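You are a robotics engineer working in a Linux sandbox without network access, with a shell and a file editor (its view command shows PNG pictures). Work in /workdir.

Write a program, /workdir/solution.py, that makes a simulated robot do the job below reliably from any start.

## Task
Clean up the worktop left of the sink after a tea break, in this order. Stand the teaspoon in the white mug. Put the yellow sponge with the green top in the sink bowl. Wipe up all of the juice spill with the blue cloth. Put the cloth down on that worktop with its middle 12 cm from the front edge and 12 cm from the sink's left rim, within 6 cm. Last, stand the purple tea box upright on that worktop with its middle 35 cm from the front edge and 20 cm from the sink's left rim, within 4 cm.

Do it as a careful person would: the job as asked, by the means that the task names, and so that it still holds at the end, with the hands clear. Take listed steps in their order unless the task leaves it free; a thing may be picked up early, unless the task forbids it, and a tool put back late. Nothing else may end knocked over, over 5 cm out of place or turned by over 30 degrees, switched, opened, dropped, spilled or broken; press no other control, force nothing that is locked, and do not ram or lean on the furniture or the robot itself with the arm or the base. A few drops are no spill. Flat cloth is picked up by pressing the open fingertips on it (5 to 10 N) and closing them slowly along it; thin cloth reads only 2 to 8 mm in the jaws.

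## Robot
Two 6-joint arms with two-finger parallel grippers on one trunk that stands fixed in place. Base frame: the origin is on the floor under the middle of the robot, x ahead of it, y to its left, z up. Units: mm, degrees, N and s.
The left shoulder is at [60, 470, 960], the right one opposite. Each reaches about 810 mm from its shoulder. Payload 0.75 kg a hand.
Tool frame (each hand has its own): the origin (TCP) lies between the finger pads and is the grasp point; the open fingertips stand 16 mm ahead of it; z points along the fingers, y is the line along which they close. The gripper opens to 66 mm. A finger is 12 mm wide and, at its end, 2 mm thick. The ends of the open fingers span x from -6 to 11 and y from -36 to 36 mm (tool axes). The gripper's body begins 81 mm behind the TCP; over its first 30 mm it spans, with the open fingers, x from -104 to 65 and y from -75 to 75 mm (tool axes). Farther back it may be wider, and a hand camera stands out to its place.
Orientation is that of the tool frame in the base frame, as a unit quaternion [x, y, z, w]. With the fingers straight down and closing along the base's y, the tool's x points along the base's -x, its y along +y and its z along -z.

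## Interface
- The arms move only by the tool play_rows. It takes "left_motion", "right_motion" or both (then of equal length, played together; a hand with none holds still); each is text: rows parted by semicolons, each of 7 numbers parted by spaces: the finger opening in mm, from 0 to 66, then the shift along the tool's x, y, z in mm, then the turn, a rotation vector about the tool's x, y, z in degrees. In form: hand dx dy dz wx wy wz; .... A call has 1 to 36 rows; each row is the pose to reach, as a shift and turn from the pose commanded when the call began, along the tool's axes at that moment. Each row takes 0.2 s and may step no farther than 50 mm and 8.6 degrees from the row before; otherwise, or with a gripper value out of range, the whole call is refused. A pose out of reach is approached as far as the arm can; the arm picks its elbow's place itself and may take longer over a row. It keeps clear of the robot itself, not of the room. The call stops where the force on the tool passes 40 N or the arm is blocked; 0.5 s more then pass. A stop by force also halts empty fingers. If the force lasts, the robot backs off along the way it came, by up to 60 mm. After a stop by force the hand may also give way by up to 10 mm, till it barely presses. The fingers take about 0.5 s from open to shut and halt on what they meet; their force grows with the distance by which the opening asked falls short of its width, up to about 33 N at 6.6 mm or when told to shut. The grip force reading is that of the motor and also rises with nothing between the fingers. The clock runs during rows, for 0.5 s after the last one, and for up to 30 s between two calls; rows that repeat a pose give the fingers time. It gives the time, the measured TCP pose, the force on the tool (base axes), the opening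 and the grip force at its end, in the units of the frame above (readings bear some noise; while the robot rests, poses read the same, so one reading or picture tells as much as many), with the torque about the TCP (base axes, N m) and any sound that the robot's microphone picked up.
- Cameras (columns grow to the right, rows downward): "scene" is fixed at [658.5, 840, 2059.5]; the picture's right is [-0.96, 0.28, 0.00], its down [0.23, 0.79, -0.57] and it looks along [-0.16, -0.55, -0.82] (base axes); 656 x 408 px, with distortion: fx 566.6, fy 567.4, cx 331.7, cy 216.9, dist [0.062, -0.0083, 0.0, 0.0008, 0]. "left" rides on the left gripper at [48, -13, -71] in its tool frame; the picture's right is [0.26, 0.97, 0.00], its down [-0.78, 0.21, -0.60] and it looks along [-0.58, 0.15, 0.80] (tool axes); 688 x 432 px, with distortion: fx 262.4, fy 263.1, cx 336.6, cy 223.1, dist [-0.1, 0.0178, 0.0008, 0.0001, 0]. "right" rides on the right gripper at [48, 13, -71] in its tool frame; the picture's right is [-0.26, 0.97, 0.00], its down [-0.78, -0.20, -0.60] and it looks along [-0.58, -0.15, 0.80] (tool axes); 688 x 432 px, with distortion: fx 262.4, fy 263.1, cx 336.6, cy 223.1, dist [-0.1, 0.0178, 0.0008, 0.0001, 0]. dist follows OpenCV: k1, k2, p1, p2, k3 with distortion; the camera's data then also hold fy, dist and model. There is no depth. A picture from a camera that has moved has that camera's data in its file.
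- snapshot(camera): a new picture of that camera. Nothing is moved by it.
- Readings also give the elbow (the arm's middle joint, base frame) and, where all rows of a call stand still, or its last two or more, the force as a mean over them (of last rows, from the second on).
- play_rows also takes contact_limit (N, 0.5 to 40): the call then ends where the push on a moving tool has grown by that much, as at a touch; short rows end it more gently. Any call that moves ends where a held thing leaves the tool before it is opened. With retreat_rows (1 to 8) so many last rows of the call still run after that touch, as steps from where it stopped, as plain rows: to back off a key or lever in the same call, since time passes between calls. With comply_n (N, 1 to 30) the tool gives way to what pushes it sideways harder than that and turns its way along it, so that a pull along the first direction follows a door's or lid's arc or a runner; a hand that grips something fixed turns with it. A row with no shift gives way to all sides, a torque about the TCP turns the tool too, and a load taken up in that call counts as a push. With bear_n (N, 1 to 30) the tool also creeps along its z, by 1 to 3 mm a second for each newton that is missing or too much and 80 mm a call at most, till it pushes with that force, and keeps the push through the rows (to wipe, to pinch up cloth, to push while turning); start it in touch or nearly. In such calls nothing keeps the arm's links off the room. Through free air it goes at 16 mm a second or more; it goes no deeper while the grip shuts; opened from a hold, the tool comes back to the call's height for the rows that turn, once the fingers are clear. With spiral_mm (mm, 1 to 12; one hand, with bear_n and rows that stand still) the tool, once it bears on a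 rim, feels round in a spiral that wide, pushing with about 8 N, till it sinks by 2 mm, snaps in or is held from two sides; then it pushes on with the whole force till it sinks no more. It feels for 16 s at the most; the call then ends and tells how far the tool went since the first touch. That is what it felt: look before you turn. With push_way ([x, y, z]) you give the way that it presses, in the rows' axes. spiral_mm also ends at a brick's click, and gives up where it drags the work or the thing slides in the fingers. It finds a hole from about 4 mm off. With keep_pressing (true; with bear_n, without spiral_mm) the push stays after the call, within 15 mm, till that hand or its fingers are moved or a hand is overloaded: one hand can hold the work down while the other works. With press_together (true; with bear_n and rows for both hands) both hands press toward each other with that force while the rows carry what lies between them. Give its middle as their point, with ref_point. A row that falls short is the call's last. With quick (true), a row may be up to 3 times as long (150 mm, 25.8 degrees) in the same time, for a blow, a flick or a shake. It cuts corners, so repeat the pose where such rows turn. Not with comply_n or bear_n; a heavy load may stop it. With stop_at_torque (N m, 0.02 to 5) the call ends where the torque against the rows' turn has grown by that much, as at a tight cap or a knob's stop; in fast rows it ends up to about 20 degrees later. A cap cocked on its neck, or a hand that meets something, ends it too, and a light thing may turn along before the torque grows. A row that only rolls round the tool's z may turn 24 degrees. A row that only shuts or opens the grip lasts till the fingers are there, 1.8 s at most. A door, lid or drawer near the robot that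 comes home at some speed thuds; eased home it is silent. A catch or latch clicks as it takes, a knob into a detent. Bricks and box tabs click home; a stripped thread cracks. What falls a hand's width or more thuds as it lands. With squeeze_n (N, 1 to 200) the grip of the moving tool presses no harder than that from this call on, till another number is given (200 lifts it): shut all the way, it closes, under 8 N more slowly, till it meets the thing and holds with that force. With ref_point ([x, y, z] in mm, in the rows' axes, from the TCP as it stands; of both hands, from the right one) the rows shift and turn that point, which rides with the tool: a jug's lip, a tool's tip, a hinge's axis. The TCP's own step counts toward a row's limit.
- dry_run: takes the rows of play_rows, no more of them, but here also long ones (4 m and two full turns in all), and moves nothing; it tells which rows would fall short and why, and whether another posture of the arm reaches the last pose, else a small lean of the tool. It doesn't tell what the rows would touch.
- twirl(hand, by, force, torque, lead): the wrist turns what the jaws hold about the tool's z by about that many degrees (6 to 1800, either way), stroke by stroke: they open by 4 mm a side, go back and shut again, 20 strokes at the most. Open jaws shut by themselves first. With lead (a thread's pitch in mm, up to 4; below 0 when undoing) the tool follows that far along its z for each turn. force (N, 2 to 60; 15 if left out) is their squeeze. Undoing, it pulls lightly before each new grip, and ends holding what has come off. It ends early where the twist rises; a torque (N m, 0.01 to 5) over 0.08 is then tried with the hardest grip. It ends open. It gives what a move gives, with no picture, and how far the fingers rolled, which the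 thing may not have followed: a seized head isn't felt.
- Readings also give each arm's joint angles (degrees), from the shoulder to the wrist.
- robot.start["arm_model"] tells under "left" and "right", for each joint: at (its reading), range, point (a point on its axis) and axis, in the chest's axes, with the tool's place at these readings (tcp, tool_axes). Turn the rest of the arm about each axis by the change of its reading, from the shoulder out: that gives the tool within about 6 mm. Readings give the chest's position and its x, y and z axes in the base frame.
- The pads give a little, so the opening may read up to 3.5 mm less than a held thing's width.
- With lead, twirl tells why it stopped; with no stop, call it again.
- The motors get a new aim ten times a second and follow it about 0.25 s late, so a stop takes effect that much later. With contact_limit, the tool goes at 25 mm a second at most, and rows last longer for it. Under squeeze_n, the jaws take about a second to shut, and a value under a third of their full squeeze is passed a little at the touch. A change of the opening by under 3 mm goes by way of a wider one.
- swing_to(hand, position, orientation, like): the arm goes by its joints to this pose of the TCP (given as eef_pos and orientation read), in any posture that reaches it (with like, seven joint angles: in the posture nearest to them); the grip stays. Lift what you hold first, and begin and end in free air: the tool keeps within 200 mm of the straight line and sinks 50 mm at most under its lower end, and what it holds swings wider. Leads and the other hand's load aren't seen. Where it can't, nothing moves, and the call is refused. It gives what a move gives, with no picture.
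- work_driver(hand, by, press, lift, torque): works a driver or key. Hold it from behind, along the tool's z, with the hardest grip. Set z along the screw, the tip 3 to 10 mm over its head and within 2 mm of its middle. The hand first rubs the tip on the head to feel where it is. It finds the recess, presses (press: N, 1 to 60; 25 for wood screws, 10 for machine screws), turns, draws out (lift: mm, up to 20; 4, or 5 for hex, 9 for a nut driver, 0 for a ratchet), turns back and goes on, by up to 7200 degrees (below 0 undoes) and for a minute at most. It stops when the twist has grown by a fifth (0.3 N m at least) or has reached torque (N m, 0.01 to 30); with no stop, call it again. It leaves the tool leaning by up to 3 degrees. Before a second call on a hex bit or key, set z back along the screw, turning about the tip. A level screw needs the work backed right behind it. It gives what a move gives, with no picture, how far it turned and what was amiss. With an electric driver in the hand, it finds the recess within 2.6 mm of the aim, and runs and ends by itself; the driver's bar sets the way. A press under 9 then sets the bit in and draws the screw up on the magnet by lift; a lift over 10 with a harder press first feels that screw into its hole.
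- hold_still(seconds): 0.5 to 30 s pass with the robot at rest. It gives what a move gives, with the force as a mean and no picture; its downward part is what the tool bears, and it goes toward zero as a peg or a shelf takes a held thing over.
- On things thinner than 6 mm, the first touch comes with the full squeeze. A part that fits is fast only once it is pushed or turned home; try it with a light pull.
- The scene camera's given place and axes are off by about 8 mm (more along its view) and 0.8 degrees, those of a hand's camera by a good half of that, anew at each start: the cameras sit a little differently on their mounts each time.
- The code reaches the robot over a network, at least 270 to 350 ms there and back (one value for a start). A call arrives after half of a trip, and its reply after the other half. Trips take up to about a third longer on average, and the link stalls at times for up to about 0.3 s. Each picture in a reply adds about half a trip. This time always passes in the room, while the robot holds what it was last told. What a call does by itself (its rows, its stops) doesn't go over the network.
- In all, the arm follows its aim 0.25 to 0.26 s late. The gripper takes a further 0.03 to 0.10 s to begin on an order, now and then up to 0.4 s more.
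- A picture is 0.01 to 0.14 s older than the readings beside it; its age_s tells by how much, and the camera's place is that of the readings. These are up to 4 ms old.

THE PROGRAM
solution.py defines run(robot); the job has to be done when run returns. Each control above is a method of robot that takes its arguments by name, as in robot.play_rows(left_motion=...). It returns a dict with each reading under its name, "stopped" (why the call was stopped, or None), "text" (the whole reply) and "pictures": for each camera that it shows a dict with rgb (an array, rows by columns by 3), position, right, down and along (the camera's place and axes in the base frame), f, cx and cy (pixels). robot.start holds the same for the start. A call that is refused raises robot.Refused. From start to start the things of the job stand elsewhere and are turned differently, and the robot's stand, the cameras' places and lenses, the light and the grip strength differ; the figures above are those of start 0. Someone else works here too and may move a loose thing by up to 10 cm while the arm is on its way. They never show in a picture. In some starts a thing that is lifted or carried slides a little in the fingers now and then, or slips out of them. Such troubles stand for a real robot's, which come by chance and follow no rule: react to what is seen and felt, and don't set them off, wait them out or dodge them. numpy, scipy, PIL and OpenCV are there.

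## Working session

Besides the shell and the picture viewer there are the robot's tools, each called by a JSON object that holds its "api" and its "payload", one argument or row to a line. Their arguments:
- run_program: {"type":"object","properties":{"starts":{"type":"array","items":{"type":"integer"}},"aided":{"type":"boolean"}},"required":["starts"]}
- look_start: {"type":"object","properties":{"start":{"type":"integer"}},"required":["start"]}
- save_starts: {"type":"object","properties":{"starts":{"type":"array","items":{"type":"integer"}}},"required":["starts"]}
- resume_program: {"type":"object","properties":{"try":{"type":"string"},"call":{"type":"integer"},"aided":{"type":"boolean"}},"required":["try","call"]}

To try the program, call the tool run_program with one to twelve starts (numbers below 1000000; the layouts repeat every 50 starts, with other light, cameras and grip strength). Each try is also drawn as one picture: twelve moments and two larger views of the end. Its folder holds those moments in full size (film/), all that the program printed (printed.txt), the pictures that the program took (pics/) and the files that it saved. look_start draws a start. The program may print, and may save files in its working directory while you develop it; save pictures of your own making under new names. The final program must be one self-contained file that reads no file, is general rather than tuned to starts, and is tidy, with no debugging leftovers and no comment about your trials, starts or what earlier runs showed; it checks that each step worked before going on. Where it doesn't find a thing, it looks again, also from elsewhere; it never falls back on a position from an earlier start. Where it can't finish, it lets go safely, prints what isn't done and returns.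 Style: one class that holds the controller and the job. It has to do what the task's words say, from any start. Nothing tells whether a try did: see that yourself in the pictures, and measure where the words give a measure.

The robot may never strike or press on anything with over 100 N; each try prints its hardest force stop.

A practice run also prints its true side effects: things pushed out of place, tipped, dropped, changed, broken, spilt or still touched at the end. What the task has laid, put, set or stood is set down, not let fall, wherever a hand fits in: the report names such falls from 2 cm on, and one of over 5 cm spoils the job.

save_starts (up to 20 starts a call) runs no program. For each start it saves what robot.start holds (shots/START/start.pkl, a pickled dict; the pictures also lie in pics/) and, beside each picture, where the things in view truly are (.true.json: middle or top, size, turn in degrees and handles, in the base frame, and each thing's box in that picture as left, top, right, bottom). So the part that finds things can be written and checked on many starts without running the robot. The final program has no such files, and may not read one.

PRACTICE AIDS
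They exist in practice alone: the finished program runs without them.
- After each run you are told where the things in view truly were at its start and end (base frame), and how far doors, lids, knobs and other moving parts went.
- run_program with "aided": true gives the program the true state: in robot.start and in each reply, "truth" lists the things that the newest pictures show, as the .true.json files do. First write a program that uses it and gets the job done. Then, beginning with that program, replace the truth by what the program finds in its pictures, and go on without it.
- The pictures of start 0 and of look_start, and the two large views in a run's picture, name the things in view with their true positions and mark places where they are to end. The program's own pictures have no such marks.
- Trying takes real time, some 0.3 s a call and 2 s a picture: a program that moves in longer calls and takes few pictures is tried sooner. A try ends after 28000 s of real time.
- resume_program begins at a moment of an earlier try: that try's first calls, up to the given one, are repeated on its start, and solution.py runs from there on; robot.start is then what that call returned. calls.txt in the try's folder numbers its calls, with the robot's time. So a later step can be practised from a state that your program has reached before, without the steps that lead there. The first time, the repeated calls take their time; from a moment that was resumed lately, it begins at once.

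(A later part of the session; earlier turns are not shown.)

```bash
cd /workdir && ls && ls dev && wc -l core.py && sed -n 1,420p core.py
```

```text
cache
core.py
dev
pics
runs
shots
solution.py
start0
v
ba.py
base0.py
base1.py
boxfit.py
cache.py
core_v1.py
core_v2.py
e1.py
e2.py
e3.py
e4.py
e5.py
e6.py
e_sponge.py
ed.py
fing.py
fr.py
fric.py
inhand.py
kin.py
lab.py
lat.py
lay.py
ld.py
mk.sh
mock.py
mont.py
replay.py
res.py
sm.py
sn2.py
snaps.py
sp.py
stub10.py
t1.py
t10.py
t11.py
t12.py
t13.py
t14.py
t15.py
t16.py
t2.py
t3.py
t4.py
t5.py
t6.py
t7.py
t8.py
t9.py
tail.py
tp.py
tr.py
1200 core.py
"""Clears the worktop after a tea break: spoon, sponge, spill, cloth, tea box."""
from collections import namedtuple
from itertools import product

import cv2
import numpy as np
from scipy import ndimage
from scipy.optimize import least_squares
from scipy.spatial import ConvexHull
from scipy.spatial.transform import Rotation

# Where things are to end: mm from the front edge and from the sink's left rim.
CLOTH_GOAL, BOX_GOAL = (120, 120), (350, 200)
ATTEMPTS = 3

HANDS = ("left", "right")
OTHER = {"left": "right", "right": "left"}
JOINTS = [0, 1, 3, 4, 5, 6]
UP = np.array([0.0, 0.0, 1.0])
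# Degrees by which the joints trail their command: against their motion, and under the arm's weight.
FRICTION = np.array([0.11, 0.45, 0.34, 0.12, 0.18, 0.17])
SAG = np.array([0.0, 0.05, 0.4, 0.0, 0.0, 0.0])
SHOULDER_FRICTION_PER_MM, SHOULDER_SAG_PER_MM = 0.00102, 0.00247
# The straighter the elbow (degrees), the more of the joints' friction reads as a force on the tool.
LEAST_ELBOW, EASY_ELBOW = 39.0, 52.0
# Likely errors of an arm: six joints (degrees), camera place (mm), camera axes (degrees), shoulder place (mm).
OFFSET_SPREAD = [1.5, 0.4, 0.5, 3, 3, 3, 5, 5, 6, 0.4, 0.4, 0.4, 3, 3, 2]
# Straight edges of the outline of an open finger, in the tool frame.
FINGER_EDGES = np.array([[[14.5, 48.3, -15], [8.9, 37.3, 12]],
                         [[5.5, 33.0, 15.7], [1.0, 33.0, 15.7]],
                         [[-2.7, 33.3, 12], [-12.4, 36.0, -15]]])
# Views of the first look round: x, y, z, heading of the hand, outward lean, sideways lean.
SURVEY = {
    "left": [(330, 330, 1140, 10, 0, 0), (330, 150, 1140, -10, 5, 0), (420, 110, 1080, -70, 5, 12),
             (480, 300, 1130, -100, 5, -5), (400, 420, 1080, -50, -8, 10), (520, 260, 1100, -20, 20, -10),
             (470, 160, 1105, 50, 12, 0), (420, 260, 1070, 100, -5, 10), (380, 200, 1150, 25, 10, -12)],
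    "right": [(310, -330, 1140, 0, 0, 0), (420, -200, 1090, -70, 0, 10), (330, -130, 1130, -15, 5, -10),
              (400, -20, 1090, 20, 20, 8), (460, -160, 1115, 90, 12, 0), (380, -120, 1060, 130, -5, -10),
              (350, -250, 1120, 55, 10, 10)],
}
PARK = {"left": (270, 480, 1130), "right": (270, -420, 1130)}

# What a pixel shows. GREY is the warm grey of china, steel and tea bags; BARE is the bluish worktop.
HIDDEN, BARE, GREY, BROWN, JUICE, YELLOW, GREEN, BLUE, PURPLE = range(9)
# Corners of a shut finger's cross-sections from its tip to its root, in the tool frame.
FINGER = np.array([[[x, y, z] for x in span for y in (0, thick)] for z, span, thick in
                   ((16.5, (-3, 10), 3), (-15, (-13, 15), 16), (-45, (-23, 23), 30), (-75, (-30, 30), 40))], float)
FINGERTIP = np.array([3.0, 0.0, 16.0])
CELL = 4.0
GRID = np.dstack([*np.mgrid[180:900:CELL, -520:760:CELL], np.zeros((180, 320))])


def slab(length, width, height, corner=1.0, ahead=0.0):
    """Points round a level rectangle with round corners."""
    around = np.radians(np.arange(11.25, 360, 22.5))
    ways = np.c_[np.cos(around), np.sin(around)]
    flat = np.sign(ways) * [length / 2 - corner, width / 2 - corner] + corner * ways + [ahead, 0]
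    flat = np.concatenate([np.linspace(a, b, int(np.linalg.norm(b - a) / 20) + 1, endpoint=False)
                           for a, b in zip(flat, np.roll(flat, -1, 0))])
    return np.c_[flat, np.full(len(flat), height)]


def solid(*slabs):
    return np.concatenate([slab(*sizes) for sizes in slabs])


# Each thing as layers: the colours of a layer, and the convex pieces whose outline has these colours.
THINGS = {
    "tea box": [([GREY, BROWN, JUICE, PURPLE], [solid((136, 64, 0), (136, 64, 35), (139, 56, 77))]),
                ([GREY, BROWN, JUICE], [solid((137, 54, 77))])],
    "mug": [([GREY, BROWN], [solid((74, 74, 3, 37), (78, 78, 40, 39), (78, 78, 94, 39)),
                             solid((26, 12, 82, 4, 50), (36, 12, 73, 4, 54)),
                             solid((10, 12, 73, 4, 67), (10, 12, 52, 4, 73), (10, 12, 36, 4, 68)),
                             solid((10, 12, 36, 4, 68), (14, 12, 12, 4, 42))])],
    "sponge": [([GREEN, YELLOW], [solid((92, 62, 2, 5), (92, 62, 30, 5))])],
    "spoon": [([GREY, BROWN], [solid((47, 8, 8, 4), (32, 28, 7, 14)),
                               solid((45, 7, 7, 3, -90), (45, 7, 8, 3, -90)),
                               solid((47, 4, 8, 2, -44), (47, 4, 9, 2, -44))])],
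}
SPONGE_ON_ITS_SIDE = [([GREEN, YELLOW], [solid((92, 30, 2, 5), (92, 30, 64, 5))])]
# The rail, the camera bar and the wrist of a hand, in the tool frame.
HAND = solid((64, 150, -81, 8), (64, 150, -115, 8), (169, 70, -81, 8, -20), (169, 70, -125, 8, -20),
             (34, 60, -60, 5, 48), (80, 80, -160, 40), (80, 80, -200, 40), (80, 80, -235, 40))
# How each thing is gripped: the opening on the way to it, how far over the grip the fingers are clear of it,
# the squeeze, and the least width that it reads.
Grip = namedtuple("Grip", "opening hover squeeze least")
GRIPS = {"spoon": Grip(28.0, 20, 200, 4.0), "sponge": Grip(66.0, 35, 4, 15.0), "cloth": Grip(66.0, 20, 200, 1.2),
         "tea box": Grip(66.0, 46, 18, 54.0)}
# The room that the handle of a spoon in the mug may take.
SPOON_IN_MUG = solid((78, 78, 94, 39), (120, 120, 130, 60), (90, 90, 142, 45))


class Mishap(Exception):
    """A step went otherwise than planned."""


class TeaBreakCleaner:
    """The controller of both arms, the perception and the job."""

    def __init__(self, robot):
        self.robot = robot
        self.state = robot.start
        self.model, self.mount, self.offset, self.opening, self.fingers = {}, {}, {}, {}, {}
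        self.aim, self.way, self.attitudes = {}, {}, {}
        self.views, self.cast, self.places, self.load = [], {}, {}, {}
        self.cloth = self.spill = self.corner = self.worktop = self.sink = None
        self.shapes, self.wanted, self.walls, self.attempt = dict(THINGS), list(THINGS), [], 0
        self.top = 850.0
        chest, axes = np.array(self.state["chest position"]), np.array(self.state["chest axes"])
        for hand in HANDS:
            given = self.state["arm_model"][hand]
            axis = np.array(given["axis"])[JOINTS] @ axes
            self.model[hand] = dict(
                at=np.array(given["at"])[JOINTS], range=np.array(given["range"])[JOINTS],
                point=np.array(given["point"])[JOINTS] @ axes + chest,
                axis=axis / np.linalg.norm(axis, axis=1, keepdims=True),
                tcp=np.array(given["tcp"]) @ axes + chest, tool=self.frame(np.array(given["tool_axes"]) @ axes))
            self.model[hand]["upright"] = self.chain(hand, np.zeros(6))
            place, turn = self.read_pose(hand)
            picture = self.state["pictures"][hand]
            self.mount[hand] = (turn.T @ (picture["position"] - place), turn.T @ self.camera_axes(picture))
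            self.offset[hand] = np.zeros(15)
            self.opening[hand] = 66.0
            self.aim[hand], self.way[hand], self.attitudes[hand] = self.motors(hand), np.zeros(6), turn

    # ------------------------------------------------------------------ geometry

    @staticmethod
    def turn(vector):
        """Rotation matrices of rotation vectors in degrees."""
        return Rotation.from_rotvec(vector, degrees=True).as_matrix()

    @staticmethod
    def turn_vector(matrix):
        return Rotation.from_matrix(matrix).as_rotvec(degrees=True)

    @staticmethod
    def frame(axes):
        """The rotation matrix nearest to three rounded axes."""
        u, _, vt = np.linalg.svd(np.array(axes, float).T)
        return u @ vt

    def camera_axes(self, picture):
        return self.frame([picture["right"], picture["down"], picture["along"]])

    @staticmethod
    def heading(degrees):
        return np.array([np.cos(np.radians(degrees)), np.sin(np.radians(degrees)), 0.0])

    @staticmethod
    def angle(vector):
        return np.degrees(np.arctan2(vector[1], vector[0]))

    def bearing(self, hand, place):
        """Direction from the shoulder to a place, seen from above."""
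        return self.angle(np.asarray(place[:2]) - self.model[hand]["point"][0, :2])

    def attitude(self, heading, lean=0.0, toward=None):
        """Fingers down with the camera facing `heading`, then leant so that they point `toward`."""
        toward = heading if toward is None else toward
        return self.turn(lean * self.heading(toward - 90)) @ self.turn(heading * UP) @ np.diag([-1.0, 1.0, -1.0])

    # ---------------------------------------------------------------- kinematics

    def chain(self, hand, joints):
        """Tool place and axes, joint axes and joint points for joint angles (..., 6)."""
        model = self.model[hand]
        change = np.asarray(joints) - model["at"]
        turns = self.turn((change[..., None] * model["axis"]).reshape(-1, 3)).reshape(change.shape + (3, 3))
        total = np.broadcast_to(np.eye(3), change.shape[:-1] + (3, 3))
        place, axes, points = np.zeros(change.shape[:-1] + (3,)), [], []
        for j, link in enumerate(np.diff(model["point"], axis=0, prepend=0)):
            place = place + total @ link
            points.append(place)
            axes.append(total @ model["axis"][j])
            total = total @ turns[..., j, :, :]
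        place = place + total @ (model["tcp"] - model["point"][-1])
        return place, total @ model["tool"], np.stack(axes, -2), np.stack(points, -2)

    def solve(self, hand, place, turn):
        """The elbow-up joint angles for a tool pose; the arm is stretched toward one that lies too far."""
        tcp, _, axes, (_, shoulder, elbow, _, wrist, _) = self.model[hand]["upright"]
        upper, fore, tool = np.linalg.norm([elbow - shoulder, wrist - elbow, tcp - wrist], axis=1)
        x, y, z = place - tool * turn[:, 2] - shoulder
        bend = np.arccos(min((x * x + y * y + z * z - upper ** 2 - fore ** 2) / (2 * upper * fore), 1))
        lift = np.arctan2(np.hypot(x, y), z) - np.arctan2(fore * np.sin(bend), upper + fore * np.cos(bend))
        swing, kink = np.arctan2(y, x), np.arcsin((elbow - shoulder)[0] / upper)
        rest = Rotation.from_euler("ZY", [swing, lift + bend]).as_matrix().T @ turn
        joints = [swing, lift - kink, bend + kink, np.arctan2(rest[1, 2], rest[0, 2]),
                  np.arccos(min(rest[2, 2], 1)), np.arctan2(rest[2, 1], -rest[2, 0])]
        return np.degrees(joints) * axes.sum(1).round()

    def posture(self, hand, place, turn, near=None, elbow=LEAST_ELBOW):
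        """Motor angles that truly put the tool at a pose, with the wrist as in `near`; None if there are none."""
        joints = self.solve(hand, place - self.offset[hand][12:], turn)
        both = np.array([joints, joints * [1, 1, 1, 1, -1, 1] + [0, 0, 0, 180, 0, 180]]) - self.offset[hand][:6]
        both = (both + 180) % 360 - 180
        motors = both[int(abs(joints[3]) > 130) if near is None else np.abs(both - near)[:, 3].argmin()]
        low, high = self.model[hand]["range"].T
        inside = np.all(motors > low + 3) and np.all(motors < high - 3) and motors[2] > elbow
        return motors if inside and (near is None or np.abs(motors - near).max() < 180) else None

    def read_pose(self, hand):
        turn = Rotation.from_quat(self.state[hand + "_orientation"]).as_matrix()
        return np.array(self.state[hand + "_eef_pos"]), turn

    def motors(self, hand, pose=None):
        """Motor angles, made finer by the read tool pose."""
        joints = np.array(self.state[hand + "_joint angles"])[JOINTS]
        place, turn = pose or self.read_pose(hand)
        for _ in range(2):
            now, now_turn, axes, points = self.chain(hand, joints)
            error = np.r_[place - now, 200 * np.radians(self.turn_vector(turn @ now_turn.T))]
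            slopes = np.c_[np.cross(axes, now - points), 200 * axes]
            joints = joints + np.degrees(np.linalg.solve(slopes @ slopes.T + 100 * np.eye(6), slopes @ error))
        return joints

    def pose(self, hand):
        """Where the tool truly is."""
        place, turn = self.chain(hand, self.motors(hand) + self.offset[hand][:6])[:2]
        return place + self.offset[hand][12:], turn

    # -------------------------------------------------------------------- motion

    def command(self, hand, joints, way):
        """The tool pose to ask for, so that joints which turn `way` come to rest at these angles."""
        reach = np.linalg.norm((self.chain(hand, joints)[0] - self.model[hand]["point"][0])[:2])
        friction, sag = FRICTION.copy(), SAG.copy()
        friction[1] += SHOULDER_FRICTION_PER_MM * reach
        sag[1] += SHOULDER_SAG_PER_MM * reach
        return joints + way * friction - sag

    def play(self, hand, path, rest=0, **options):
        """Runs the motors through a list of angles, a row each."""
        anchor, way = self.aim[hand], self.way[hand]
        stages = [(anchor, way)]
        for joints in path:
            moved = np.abs(joints - anchor) > 0.06
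            new_way, anchor = np.where(moved, np.sign(joints - anchor), way), np.where(moved, joints, anchor)
            if np.any(new_way[1:3] != way[1:3]):
                stages.append((stages[-1][0], new_way))
            way = new_way
            stages.append((joints, way))
        stages += stages[-1:] * rest
        stops = 0
        while len(stages) > 1:
            places, turns = self.chain(hand, np.array([self.command(hand, *stage) for stage in stages[:37]]))[:2]
            rows = np.c_[(places - places[0]) @ turns[0], self.turn_vector(turns[0].T @ turns)][1:]
            rows = rows[np.cumsum(np.linalg.norm(rows[:, 3:], axis=1) > 160) == 0]
            text = "; ".join(" ".join(f"{value:.2f}" for value in (self.opening[hand], *row)) for row in rows)
            self.state = self.robot.play_rows(**{hand + "_motion": text}, **options)
            stop = self.state["stopped"]
            if stop:
                stops, motors = stops + 1, self.motors(hand)
                reached = np.argmin([np.abs(joints - motors).max() for joints, _ in stages[:len(rows) + 1]])
                stages = [(motors, np.zeros(6))] + stages[reached:]
            else:
                stages = stages[len(rows):]
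            self.aim[hand], self.way[hand] = stages[0]
            # Fingers that sink into something soft, and the friction of a stretched arm, set off stops in vain.
            if stop and (stops > 2 or len(path) and not ("force" in stop and self.aim[hand][2] < EASY_ELBOW)):
                self.attitudes[hand] = self.pose(hand)[1]
                raise Mishap(f"the {hand} arm was stopped: {stop}")
            if hand in self.load and not self.holds(hand):
                self.attitudes[hand] = self.pose(hand)[1]
                raise Mishap(f"the {self.load[hand]['name']} has left the fingers")

    def route(self, hand, start, goal, step=35.0, bow=0.0):
        """Motor angles, `step` mm or 7 degrees apart, that take the tool along a line bowed to its left.

        A load that has about the same tilt at both ends keeps it on the way.
        """
        share = np.linspace(0, 1, 40)[:, None]
        joints = start + share * (goal - start) + self.offset[hand][:6]
        places, turns = self.chain(hand, joints)[:2]
        span, ups = places[-1] - places[0], turns[:, 2]
        line = places[0] + share * span + bow * np.sin(np.pi * share) * self.heading(self.angle(span) + 90)
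        if hand in self.load and ups[0] @ ups[-1] > 0.8:
            ups = ups[0] + share * (ups[-1] - ups[0])
        for _ in range(8):
            places, turns, axes, points = self.chain(hand, joints)
            errors = np.c_[line - places, 200 * np.cross((turns @ ups[..., None])[..., 0], UP)]
            slopes = np.dstack([np.cross(axes, places[:, None] - points), 200 * axes * [1, 1, 0]])
            change = np.linalg.solve(slopes @ slopes.transpose(0, 2, 1) + 900 * np.eye(6), slopes @ errors[..., None])
            joints = joints + np.degrees(change[..., 0])
        swings = np.linalg.norm(self.turn_vector(turns[1:] @ turns[:-1].transpose(0, 2, 1)), axis=1)
        lengths = np.linalg.norm(np.diff(places, axis=0), axis=1)
        rows = np.r_[0, np.cumsum(np.max([lengths / step, swings / 7, np.abs(np.diff(joints[:, 3])) / 8], 0) + 1e-6)]
        marks = np.linspace(0, rows[-1], int(rows[-1]) + 2)[1:]
        return np.array([np.interp(marks, rows, angles) for angles in joints.T]).T - self.offset[hand][:6]

    def move(self, hand, place, turn=None, step=35.0, pressing=False, **options):
        """Takes the tool straight to a pose. A pressing tool goes on from where it was sent, not from where it is."""
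        if not pressing:
            self.aim[hand] = self.motors(hand)
        turn = self.attitudes[hand] if turn is None else turn
        goal = self.posture(hand, place, turn, self.aim[hand], LEAST_ELBOW - 10)
        if goal is None:
            raise Mishap(f"the {hand} hand cannot reach {np.round(place)}")
        self.attitudes[hand] = turn
        self.play(hand, self.route(hand, self.aim[hand], goal, step), **options)

    def settle(self, hand, place):
        """Comes down to a place in two moves, so that the second mends what the soft joints leave of the first."""
        for height in (6, 0):
            self.move(hand, place + height * UP, step=8, rest=1)

    def press(self, hand, place, lowest, lag=4.0):
        """Lowers the tool from the place that it was last sent to, till something holds it back by `lag` mm.

        Gives the place that it is sent to then, or None where it gets to the lowest height unhindered.
        """
        aim, least = np.array(place, float), np.inf
        while True:
            height = self.pose(hand)[0][2]
            least = min(least, height - aim[2])
            if height - aim[2] > least + lag:
                return aim
            if height < lowest + 1:
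                return None
            aim[2] -= 3
            self.move(hand, aim, rest=1, pressing=True)

    def grip(self, hand, opening, rows=1, **options):
        """Sets the opening of the fingers with the arm at rest."""
        self.opening[hand] = opening
        self.play(hand, [], rest=rows, **options)

    def width(self, hand):
        return self.state[hand + "_gripper_width"]

    # ------------------------------------------------------------------ planning

    def body(self, hand, motors, opening=None, loaded=True):
        """Points on the hand, its load and the forearm, for a list of motor angles."""
        places, turns, _, points = self.chain(hand, np.array(motors) + self.offset[hand][:6])
        half = (self.width(hand) if opening is None else opening) / 2
        finger = np.linspace(FINGER[:-1], FINGER[1:], 3).reshape(-1, 3) + [0, half, 0]
        own = [HAND, finger, finger * [1, -1, 1]]
        own += [self.load[hand]["points"]] if loaded and hand in self.load else []
        cloud = places[:, None] + np.concatenate(own) @ turns.transpose(0, 2, 1)
        forearm = np.linspace(points[:, 2], points[:, 4], 12) - 45 * UP
        return np.r_[cloud.reshape(-1, 3), forearm.reshape(-1, 3)] + self.offset[hand][12:]

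    def obstacles(self, hand, but=None):
        """The bounding planes of each piece that a hand has to keep clear of."""
        pieces = [piece for name, pose in self.places.items() if name != but
                  for piece in self.placed(self.shapes[name][0][1], pose)]
        if "spoon" not in self.wanted and "mug" in self.places:
            pieces += self.placed([SPOON_IN_MUG], self.places["mug"])
        if self.cloth is not None and but != "cloth":
            pieces.append(np.r_[self.cloth, self.cloth + 20 * UP])
        other = self.body(OTHER[hand], [self.motors(OTHER[hand])])
        return ([np.unique(ConvexHull(piece).equations.round(3), axis=0) for piece in pieces]
                + [ConvexHull(other[::7]).equations - [0, 0, 0, 30]] + self.walls)

    @staticmethod
    def clearance(points, obstacles):
        return min((points @ planes[:, :3].T + planes[:, 3]).max(1).min() for planes in obstacles)

    def lifted(self, hand, place, turn, height, near=None, elbow=EASY_ELBOW):
        """The place at a height over this one, drawn toward the shoulder as far as the arm needs."""
        for inward in range(0, 300, 6):
            above = np.r_[place[:2], max(height, place[2])] - inward * self.heading(self.bearing(hand, place))
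            if self.posture(hand, above, turn, near, elbow) is not None:
                return above
        raise Mishap(f"the {hand} hand cannot get above {np.round(place)}")

    def raised(self, hand, motors, height):
        """The motor angles that take the tool up to a height from these."""
        place, turn = self.chain(hand, motors + self.offset[hand][:6])[:2]
        place = place + self.offset[hand][12:]
        elbow = np.interp(height - place[2], (20, 120), (min(motors[2] - 1, LEAST_ELBOW), EASY_ELBOW))
        return self.posture(hand, self.lifted(hand, place, turn, height, motors, elbow), turn, motors, elbow)

    def rise(self, hand, by, step=15.0):
        place, turn = self.pose(hand)[0], self.attitudes[hand]
        self.move(hand, self.lifted(hand, place, turn, place[2] + by, self.motors(hand), LEAST_ELBOW - 2), turn, step)

    def travel(self, hand, place, turn, step=35.0, near=None):
        """Takes the tool to a pose, round the things on the way or as far over them as it has to be."""
        ends = self.motors(hand), self.posture(hand, place, turn, near)
        if ends[1] is None:
            raise Mishap(f"the {hand} hand cannot reach {np.round(place)}")
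        obstacles, (low, high) = self.obstacles(hand), self.model[hand]["range"].T
        now = self.pose(hand)[0][2]
        heights = np.arange(min(now, place[2]), self.top + 270, 20)
        for height, bow in [*product(heights, (0, 50, -50) if hand in self.load else (0,)), (self.top + 270, 0)]:
            tops = [self.raised(hand, end, height) for end in ends]
            path = np.r_[tops[:1], self.route(hand, *tops, 25, bow)]
            easy = np.all((path > low) & (path < high)) and path[:, 2].min() > min(*path[[0, -1], 2], EASY_ELBOW) - 3
            if easy and self.clearance(self.body(hand, path), obstacles) > 15:
                break
        legs = [self.route(hand, ends[0], tops[0], step)] if height > now else []
        legs.append(self.route(hand, *tops, step, bow))
        legs += [self.route(hand, tops[1], ends[1], step)] if height > place[2] else []
        self.aim[hand], self.attitudes[hand] = ends[0], turn
        self.play(hand, np.concatenate(legs), rest=1)

    def park(self, hand):
        if np.linalg.norm(self.pose(hand)[0] - PARK[hand]) > 40:
            self.travel(hand, np.array(PARK[hand]), self.attitude(0), step=40)

    def choose(self, hand, options, obstacles, room=15.0, **form):
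        """Of options (cost, turn, places), the cheapest that is in easy reach and has room; None if there is none.

        Each new attempt at a step weighs them a little differently.
        """
        best, least = None, np.inf
        whims = np.random.default_rng(self.attempt).uniform(0, 1.5 * self.attempt, len(options))
        for cost, index in sorted((option[0] + whim, i) for i, (option, whim) in enumerate(zip(options, whims))):
            if cost >= least:
                break
            _, turn, places = options[index]
            motors = [None]
            for place in places:
                motors.append(self.posture(hand, place, turn, motors[-1]))
                if motors[-1] is None:
                    break
            else:
```

```bash
cd /workdir && sed -n 420,820p core.py
```

```text
            else:
                _, _, elbow, twist, bend, roll = np.abs(motors[1:]).T
                cost += (max(EASY_ELBOW - elbow.min(), 0) ** 2 / 30 + max(20 - bend.min(), 0) ** 2 / 30
                         + 0.02 * twist.max() + 0.02 * roll.max() + max(roll.max() - 145, 0) ** 2 / 20)
                if cost < least:
                    free = self.clearance(self.body(hand, motors[1:], **form), obstacles)
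                    cost += max(room - free, 0) ** 2 / 8
                    if cost < least and free > -12:
                        best, least = (cost, turn, places), cost
        return best

    # ------------------------------------------------------------------- cameras

    def look(self, hand):
        """A new view of a hand's camera."""
        view = dict(self.robot.snapshot(camera=hand)["pictures"][hand], hand=hand, opening=self.width(hand))
        shift, axes = self.mount[hand]
        turn = self.camera_axes(view) @ axes.T
        view["motors"] = self.motors(hand, (view["position"] - turn @ shift, turn))
        view["eye"], view["axes"] = self.camera_pose(hand, view["motors"], self.offset[hand])
        return view

    def true_mount(self, hand, offset):
        shift, axes = self.mount[hand]
        return shift + offset[6:9], self.turn(offset[9:12]) @ axes

    def camera_pose(self, hand, motors, offset):
        place, turn = self.chain(hand, motors + offset[:6])[:2]
        shift, axes = self.true_mount(hand, offset)
        return place + offset[12:] + turn @ shift, turn @ axes

    @staticmethod
    def project(view, points, camera=None):
        """Pixels (..., 2) of points (..., 3); far outside the picture for what is out of view."""
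        eye, axes = camera or (view["eye"], view["axes"])
        local = (points - eye) @ axes
        depth = np.maximum(local[..., 2], 1e-3)
        x, y = local[..., 0] / depth, local[..., 1] / depth
        k1, k2, p1, p2, k3 = view.get("dist", np.zeros(5))
        r2 = np.minimum(x * x + y * y, 9.0)
        radial = 1 + r2 * (k1 + r2 * (k2 + r2 * k3))
        u = view["f"] * (x * radial + 2 * p1 * x * y + p2 * (r2 + 2 * x * x)) + view["cx"]
        v = view.get("fy", view["f"]) * (y * radial + p1 * (r2 + 2 * y * y) + 2 * p2 * x * y) + view["cy"]
        return np.where((r2 < 9.0)[..., None], np.stack([u, v], -1), -1e4)

    @staticmethod
    def rays(view, pixels):
        """Unit rays of pixels, in the camera's axes."""
        lens = np.array([[view["f"], 0, view["cx"]], [0, view.get("fy", view["f"]), view["cy"]], [0, 0, 1]])
        flat = cv2.undistortPointsIter(np.asarray(pixels, float).reshape(-1, 1, 2), lens,
                                       np.array(view.get("dist", np.zeros(5)), float), None, None, (3, 50, 1e-6))
        rays = np.c_[flat.reshape(-1, 2), np.ones(len(flat))]
        return rays / np.linalg.norm(rays, axis=1, keepdims=True)

    # --------------------------------------------------------------- calibration

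    def survey(self):
        """Looks at the worktop from several sides with either hand."""
        self.views = []
        for hand in ("right", "left"):
            self.park(OTHER[hand])
            for x, y, z, heading, outward, sideways in SURVEY[hand]:
                bearing = self.bearing(hand, (x, y))
                turn = self.turn(sideways * self.heading(bearing)) @ self.attitude(heading, outward, bearing)
                self.travel(hand, self.lifted(hand, (x, y, z), turn, z), turn, step=40)
                self.views.append(self.look(hand))

    def find_fingers(self, hand):
        """A picture in which only the open fingers are dark; stores where they hide the view."""
        light = np.percentile([v["rgb"].max(2) for v in self.views if v["hand"] == hand], 80, axis=0)
        dark = ndimage.binary_opening(light < 0.42 * np.percentile(light, 80), iterations=2)
        labels = ndimage.label(dark)[0]
        self.fingers[hand] = ndimage.binary_dilation(dark & np.isin(labels, labels[-3]), iterations=5)
        return ndimage.gaussian_filter(light, 0.7)

    def match_views(self):
        """Pairs of views and their rays that show the same feature."""
        sift, found = cv2.SIFT_create(0, 3, 0.008, 12), []
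        for view in self.views:
            grey = (255 * (cv2.cvtColor(view["rgb"], cv2.COLOR_RGB2GRAY) / 255) ** 0.6).astype(np.uint8)
            keys = [k for k in sift.detect(grey, (~self.fingers[view["hand"]]).astype(np.uint8)) if k.size < 14]
            keys, marks = sift.compute(grey, keys)
            found.append((self.rays(view, np.array([k.pt for k in keys]) - 0.25),
                          np.sqrt(marks / marks.sum(1, keepdims=True))))
        pairs, rays = [], []
        for i, (rays_i, marks_i) in enumerate(found):
            for j, (rays_j, marks_j) in enumerate(found[:i]):
                distance = np.sqrt(np.maximum(2 - 2 * marks_i @ marks_j.T, 0))
                best, (first, second) = distance.argmin(1), np.partition(distance, 1, axis=1)[:, :2].T
                good = (first < 0.75 * second) & (distance.argmin(0)[best] == np.arange(len(best)))
                pairs += [(i, j)] * good.sum()
                rays.append(np.stack([rays_i[good], rays_j[best[good]]], 1))
        return np.array(pairs), np.concatenate(rays)

    def finger_outline(self, hand, light, reach):
        """Points on the fingers' edges, the pixels where they show and the edges' normals there."""
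        share = np.linspace(0, 1, 8)[:, None, None]
        points = (FINGER_EDGES[:, 0] + share * (FINGER_EDGES[:, 1] - FINGER_EDGES[:, 0])).reshape(-1, 3)
        along = np.tile(FINGER_EDGES[:, 1] - FINGER_EDGES[:, 0], (8, 1))
        points, along = np.r_[points, points * [1, -1, 1]], np.r_[along, along * [-1, 1, -1]]
        view, camera = self.robot.start["pictures"][hand], self.true_mount(hand, self.offset[hand])
        pixels = self.project(view, points, camera)
        normals = (self.project(view, points + 0.01 * along, camera) - pixels)[:, ::-1] * [-1, 1]
        normals /= np.linalg.norm(normals, axis=1, keepdims=True)
        steps = np.arange(-reach, reach, 0.1)
        lines = pixels[:, None] + steps[:, None] * normals[:, None]
        slope = np.gradient(ndimage.map_coordinates(light, [lines[..., 1], lines[..., 0]]), axis=1)
        return points, pixels + steps[slope.argmax(1), None] * normals, normals

    def calibrate(self):
        """Fits the joints' offsets and the cameras' mounts so that all views and the fingers agree."""
        light = {hand: self.find_fingers(hand) for hand in HANDS}
        pairs, rays = self.match_views()
        own = {hand: np.array([v["hand"] == hand for v in self.views]) for hand in HANDS}
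        motors = np.array([v["motors"] for v in self.views])
        spread = np.tile(OFFSET_SPREAD, 2)

        def mismatch(offsets):
            eyes, axes = np.zeros((len(motors), 3)), np.zeros((len(motors), 3, 3))
            for hand, offset in zip(HANDS, offsets.reshape(2, -1)):
                eyes[own[hand]], axes[own[hand]] = self.camera_pose(hand, motors[own[hand]], offset)
            sight = np.einsum("nkij,nkj->nki", axes[pairs], rays)
            normals = np.cross((eyes[pairs[:, 1]] - eyes[pairs[:, 0]])[:, None], sight)
            return self.views[0]["f"] * (normals[:, 0] * sight[:, 1]).sum(1) / np.linalg.norm(normals, axis=(1, 2))

        def errors(offsets, outlines):
            parts = [mismatch(offsets), 0.5 * offsets / spread]
            for hand, offset, (points, pixels, normals) in zip(HANDS, offsets.reshape(2, -1), outlines):
                shown = self.project(self.robot.start["pictures"][hand], points, self.true_mount(hand, offset))
                parts.append(((shown - pixels) * normals).sum(1))
            return np.concatenate(parts)

        offsets = np.zeros(len(spread))
        for reach, tolerance in ((35, 6.0), (15, 2.0), (4, 0.7)):
            outlines = [self.finger_outline(hand, light[hand], reach) for hand in HANDS]
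            offsets = least_squares(errors, offsets, loss="cauchy", f_scale=tolerance, x_scale=spread,
                                    max_nfev=40, args=(outlines,)).x
            self.offset = dict(zip(HANDS, offsets.reshape(2, -1)))
        if (np.abs(mismatch(offsets)) < 1.5).sum() < 150:
            self.offset = {hand: np.zeros(15) for hand in HANDS}
            raise Mishap("the views of the hand cameras do not agree")
        for view in self.views:
            view["eye"], view["axes"] = self.camera_pose(view["hand"], view["motors"], self.offset[view["hand"]])
        self.attitudes = {hand: self.pose(hand)[1] for hand in HANDS}

    # ---------------------------------------------------------------- perception

    def flat(self, view, picture, height=0.0):
        """What a picture shows of each cell of the grid, at a height over the worktop."""
        pixels = self.project(view, GRID + (self.top + height) * UP).astype(np.float32)
        return cv2.remap(picture.astype(np.float32), pixels, None, cv2.INTER_LINEAR)

    def outline(self, view, pieces, camera=None):
        """The pixels that convex pieces cover."""
        covered = np.zeros(view["rgb"].shape[:2], np.uint8)
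        for piece in pieces:
            pixels = self.project(view, piece, camera)
            pixels = pixels[pixels[:, 0] > -5e3]
            if len(pixels) > 2:
                cv2.fillConvexPoly(covered, cv2.convexHull(np.int32(16 * pixels)), 1, shift=4)
        return covered

    @staticmethod
    def tints(view):
        """Brightness, redness and blueness of each pixel, as logarithms."""
        red, green, blue = cv2.split(np.log(cv2.GaussianBlur(view["rgb"].astype(np.float32), (0, 0), 0.8) + 4))
        return np.dstack([green, red - green, blue - green])

    def learn_casts(self):
        """Takes the worktop's tint in each camera as its white."""
        middle = (np.abs(GRID[..., 0] - 560) < 180) & (np.abs(GRID[..., 1] - 300) < 300)
        for hand in HANDS:
            seen = np.concatenate([self.flat(v, self.tints(v))[middle] for v in self.views if v["hand"] == hand])
            self.cast[hand] = np.median(seen[seen[:, 0] > 4], axis=0)

    def colours(self, view):
        """What each pixel of a view shows."""
        if "colours" not in view:
            hand = view["hand"]
            light, red, blue = cv2.split(self.tints(view) - self.cast[hand])
            hue, strength = np.degrees(np.arctan2(blue, red)), np.hypot(red, blue)
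            around = np.log(cv2.medianBlur(view["rgb"][..., 1].copy(), 25) + 4.0) - self.cast[hand][0]
            dark = cv2.morphologyEx(np.uint8((light < -1) & (strength < 0.2)), cv2.MORPH_OPEN, np.ones((17, 17)))
            finger = np.concatenate([np.linspace(*ends, 4) for ends in zip(FINGER, FINGER[1:])])
            finger = np.hstack([finger[1:], finger[:-1]]) + [0, view["opening"] / 2, 0]
            dark |= self.outline(view, [*finger, *finger * [1, -1, 1]], self.true_mount(hand, self.offset[hand]))
            colours = np.select(
                [cv2.dilate(dark, np.ones((7, 7))) > 0,
                 (strength > 0.28) & (hue > -148) & (hue < -122), (strength > 0.32) & (hue >= -122) & (hue < -66),
                 (strength > 0.36) & (hue >= -66) & (hue < -35), (strength > 0.2) & (hue >= -66) & (hue < -20),
                 (strength > 0.1) & (hue >= -20) & (hue < 85), (strength > 0.2) & (hue >= 85) & (hue < 140),
                 (red - blue > 0.06) & (hue > -85) & (hue < -20),
                 (strength < 0.1) & (red - blue > 0.02) & (np.abs(light - around) > 0.15), strength < 0.1],
                [HIDDEN, GREEN, YELLOW, JUICE, BROWN, PURPLE, BLUE, GREY, GREY, BARE], HIDDEN).astype(np.uint8)
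            # Juice blotches the cloth purple and brown.
            near_blue = cv2.GaussianBlur(np.float32(colours == BLUE), (0, 0), 14) > 0.04
            colours[near_blue & np.isin(colours, [PURPLE, BROWN, JUICE])] = BLUE
            view["colours"] = colours
        return view["colours"]

    def share(self, views, colours, height=0.0):
        """For each cell, the share of the views that show it in these colours; NaN where none shows it."""
        shown = sum(self.flat(view, np.isin(self.colours(view), colours), height) for view in views)
        seen = sum(self.flat(view, self.colours(view) != HIDDEN, height) for view in views)
        return np.where(seen > 0.5, shown / np.maximum(seen, 0.5), np.nan)

    def find_worktop(self):
        """Finds the worktop's front edge and the corner that it makes with the line of the sink's left rim."""
        rise = seen = 0
        for view in self.views:
            light = self.flat(view, np.where(self.fingers[view["hand"]], np.nan, self.tints(view)[..., 0]))
            step = np.gradient(np.where(ndimage.binary_erosion(light > 1), light, np.nan), axis=0)
            rise, seen = rise + np.clip(np.nan_to_num(step), -0.1, 0.1), seen + np.isfinite(step)
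        edge, slope, y = np.meshgrid(np.arange(200, 480.0), np.arange(-0.2, 0.2, 0.004), np.arange(-450, 600, 10.0))
        lines = self.read(rise / (seen + 2), np.stack([edge + slope * y, y], -1)).sum(-1)
        best = np.unravel_index(lines.argmax(), lines.shape)
        self.corner = np.array([edge[best][0], 0, self.top])
        self.worktop = self.turn(-np.degrees(np.arctan(slope[best][0])) * UP)
        depths, lefts = np.mgrid[-40:680.0, -350:250.0]
        steel = self.read(np.nan_to_num(self.share(self.views, [GREY])), self.spot(depths, lefts))
        rim = np.convolve(steel[270:480].mean(0), np.repeat([-1, 1], 60), "valid")
        if rim.max() < 35:
            raise Mishap("the sink's left rim is not to be seen")
        self.corner = self.spot(0, lefts[0, rim.argmax() + 60])
        across = steel[:, max(rim.argmax() - 140, 0):max(rim.argmax() - 80, 1)].mean(1)
        self.sink = depths[np.convolve(across, np.repeat([1, -1], 60), "valid")[:250].argmax() + 60, 0]

    @staticmethod
    def read(cells, places):
        """The values of a map of the grid at places."""
        index = (places[..., :2] - GRID[0, 0, :2]) / CELL
        return ndimage.map_coordinates(cells, np.moveaxis(index, -1, 0), order=1)

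    def spot(self, depth, left, height=0.0):
        """The place that lies so far from the front edge, from the sink's left rim and over the worktop."""
        return self.corner + np.stack(np.broadcast_arrays(depth, left, height), -1) @ self.worktop.T

    def placed(self, pieces, pose):
        """The pieces of a thing at a pose: the x, y and z of its foot and its heading."""
        turn = self.turn(pose[3] * UP)
        return [piece @ turn.T + pose[:3] for piece in pieces]

    def evidence(self, view, name):
        """For each layer of a thing: 1 where a pixel speaks for it, below 0 where it speaks against it."""
        colours = self.colours(view)
        others = [piece for other, pose in self.places.items() if other != name
                  for piece in self.placed(self.shapes[other][0][1], pose)]
        unknown = cv2.dilate(self.outline(view, others), np.ones((7, 7))) > 0
        if "doubtful" not in view:
            tiles = [self.spot(depth + np.array([0, 0, 50, 50]), left + np.array([0, 50, 0, 50]))
                     for depth in range(0, 600, 50) for left in range(-495, 800, 50) if left > 0 or depth < 90]
            fringe = cv2.morphologyEx(np.uint8(np.isin(colours, [JUICE, YELLOW])), cv2.MORPH_OPEN, np.ones((7, 7)))
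            view["doubtful"] = (colours == GREY) & (self.outline(view, tiles) <= cv2.dilate(fringe, np.ones((15, 15))))
        layers = []
        for own, _ in self.shapes[name]:
            weights = np.full(9, -0.4, np.float32)
            weights[[HIDDEN, BLUE, BARE]], weights[own] = (0, 0, -1), 1
            layers.append(np.where(unknown | view["doubtful"] & (GREY in own), 0, weights[colours]))
        return [cv2.GaussianBlur(layer, (0, 0), 1.2) for layer in layers]

    def guesses(self, name, views, proofs, level, region):
        """A few rough poses at which the footprint of a thing covers most of its colours."""
        pieces = self.shapes[name][0][1]
        height = max(piece[:, 2].max() for piece in pieces)
        heights = level - self.top + (np.array([0.15, 0.5, 0.95]) if height > 20 else np.array([0.9])) * height
        maps = np.array([[self.flat(view, proof[0], z) for z in heights] for view, proof in zip(views, proofs)])
        evidence = (maps.sum(0) / (np.abs(maps).sum(0) + 0.5)).mean(0)
        for heading in range(0, 360, 10):
            footprint = np.zeros((71 * 4, 71 * 4), np.float32)
            for piece in self.placed(pieces, np.array([0, 0, 0, heading])):
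                cv2.fillConvexPoly(footprint, cv2.convexHull(np.int32(piece[:, 1::-1] * 4 / CELL + 142)), 1)
            footprint = cv2.resize(footprint, (71, 71), interpolation=cv2.INTER_AREA)
            kernel = cv2.GaussianBlur(footprint, (0, 0), 0.8) - 0.9 * cv2.GaussianBlur(footprint, (0, 0), 4)
            match = np.where(region, cv2.filter2D(evidence, -1, kernel), -np.inf)
            yield np.array([*GRID[np.unravel_index(match.argmax(), match.shape)][:2], level, heading])

    def support(self, name, pose, views, proofs):
        """How much of a thing the views show at a pose, and how well that agrees with its colours (-1 to 1)."""
        pieces = self.placed(self.shapes[name][0][1], pose)[:1 if name == "mug" else None]
        points = np.concatenate([part * piece + (1 - part) * piece.mean(0) for piece in pieces for part in (0.3, 0.7)])
        votes = np.array([ndimage.map_coordinates(proof[0], self.project(view, points).T[::-1], order=1)
                          for view, proof in zip(views, proofs)])
        return (np.abs(votes).max(0) > 0.05).mean(), votes.sum() / (np.abs(votes).sum() + 1)

    def locate(self, name, views, near=None):
        """The pose at which the outline of a thing fits the views; None if they do not show it well."""
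        if near is None:
            level, region = self.top, np.abs((GRID - self.corner) @ self.worktop[:, 0] - 240) < 250
        else:
            level, region = near[2], np.linalg.norm(GRID[..., :2] - near[:2], axis=2) < 150
        proofs = [self.evidence(view, name) for view in views]
        pose = max(self.guesses(name, views, proofs, level, region), key=lambda p: self.fit(name, p, views, proofs))
        views, proofs = zip(*sorted(zip(views, proofs), key=lambda pair: self.fit(name, pose, *zip(pair)))[-5:])
        pose = self.refine(name, pose, views, proofs)
        pose = max((pose + [0, 0, 0, by] for by in range(0, 360, 3)), key=lambda p: self.fit(name, p, views, proofs))
        pose = self.refine(name, pose, views, proofs)
        self.quality = shown, agreement = self.support(name, pose, views, proofs)
        return pose if shown > 0.6 and agreement > (0.45 if name == "spoon" else 0.65) else None

    def fit(self, name, pose, views, proofs):
        """The sum of the evidence within the outline of a thing."""
        total = 0.0
        for layer, (_, pieces) in enumerate(self.shapes[name]):
            pieces = self.placed(pieces, pose)
            for view, proof in zip(views, proofs):
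                cover = self.outline(view, pieces)
                total += cv2.mean(proof[layer], cover)[0] * cv2.countNonZero(cover)
        return total

    def refine(self, name, pose, views, proofs):
        best = self.fit(name, pose, views, proofs)
        for size in (4, 2, 1, 0.5):
            while True:
                ways = np.r_[self.turn(pose[3] * UP).T[:2] @ np.eye(3, 4), [[0, 0, 0, 1]]]
                trials = pose + size * np.r_[ways, -ways]
                fits = [self.fit(name, trial, views, proofs) for trial in trials]
                if max(fits) <= best:
                    break
                best, pose = max(fits), trials[np.argmax(fits)]
        return pose

    def find_cloth(self, views):
        """The places on the worktop that the cloth covers; None unless the views show nearly all of it."""
        blue = self.share(views, [BLUE], 12)
        cells = ndimage.binary_closing((blue > 0.5) & (GRID[..., 1] < 650), iterations=5)
        labels, count = ndimage.label(ndimage.binary_opening(ndimage.binary_fill_holes(cells), iterations=2))
        cells = labels == 1 + np.argmax(np.bincount(labels.ravel(), minlength=2)[1:])
        border = ndimage.binary_dilation(cells, iterations=2) & ~cells
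        if cells.sum() * CELL ** 2 > 4000 and np.isnan(blue[border]).mean() < 0.25:
            return GRID[cells] + self.top * UP
        return None

    def find_juice(self, views):
        """The places on the worktop that show juice, and the map of the cells that the views show."""
        shown = seen = 0
        for view in views:
            colours = self.colours(view)
            things = self.outline(view, [piece for name, pose in self.places.items()
                                         for piece in self.placed(self.shapes[name][0][1], pose)])
            cloth = cv2.morphologyEx(np.uint8(colours == BLUE), cv2.MORPH_CLOSE, np.ones((35, 35)))
            free = (cv2.dilate(things | cloth, np.ones((9, 9))) == 0) & (colours != HIDDEN)
            shown, seen = shown + self.flat(view, free & np.isin(colours, [JUICE, BROWN])), seen + self.flat(view, free)
        depth, left = np.moveaxis((GRID - self.corner) @ self.worktop[:, :2], -1, 0)
        cells = (shown > 0.6 * np.maximum(seen, 0.6)) & (depth > 15) & (depth < 490) & (left > 5) & (left < 600)
        return GRID[cells] + self.top * UP, seen

    def take_stock(self):
        """Looks round and finds everything that is still of concern."""
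        self.survey()
        if not self.cast:
            self.calibrate()
            self.learn_casts()
        if self.sink is None:
            self.find_worktop()
        self.places = {}
        for name in self.wanted:
            pose = self.locate(name, self.views)
            if pose is not None:
                self.places[name] = pose
        self.cloth, self.spill = self.find_cloth(self.views), self.find_juice(self.views)[0]

    def where(self, name):
        if name not in self.places:
            raise Mishap(f"the {name} is not to be seen")
        return self.places[name]

    def glance(self, hand):
        """A new view; follows the things that it shows to have left their places."""
        view = self.look(hand)
        if hand in self.load:
            return view
        for name, pose in list(self.places.items()):
            shown, agreement = self.support(name, pose, [view], [self.evidence(view, name)])
            if name != "spoon" and shown > 0.5 and agreement < 0.3:
                pose = self.locate(name, [view], pose)
                if pose is None:
                    raise Mishap(f"the {name} has left its place")
                self.places[name] = pose
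        return view

    def behold(self, hand, place, turn, distance=130.0):
        """A view of a place from a distance along the fingers."""
        stand, obstacles = place - distance * turn[:, 2] + 15 * turn[:, 0], self.obstacles(hand)
        for height in stand[2] + np.arange(0, 160, 20):
            above = self.lifted(hand, stand, turn, height)
            if self.clearance(self.body(hand, [self.posture(hand, above, turn)]), obstacles) > 25:
                break
        self.travel(hand, above, turn)
        return self.glance(hand)

    def watch(self, place, stand):
        """A view of a place from the right hand, which stays clear of the left one."""
        heading = self.angle(place - stand)
        slope = np.degrees(np.arctan2(np.linalg.norm((place - stand)[:2]) + 80, stand[2] - place[2] + 15))
        turn = self.attitude(heading, min(slope - 12, 58))
        self.travel("right", self.lifted("right", stand, turn, stand[2]), turn)
        return self.glance("right")

    # ------------------------------------------------------------------ handling

    def holds(self, hand):
```

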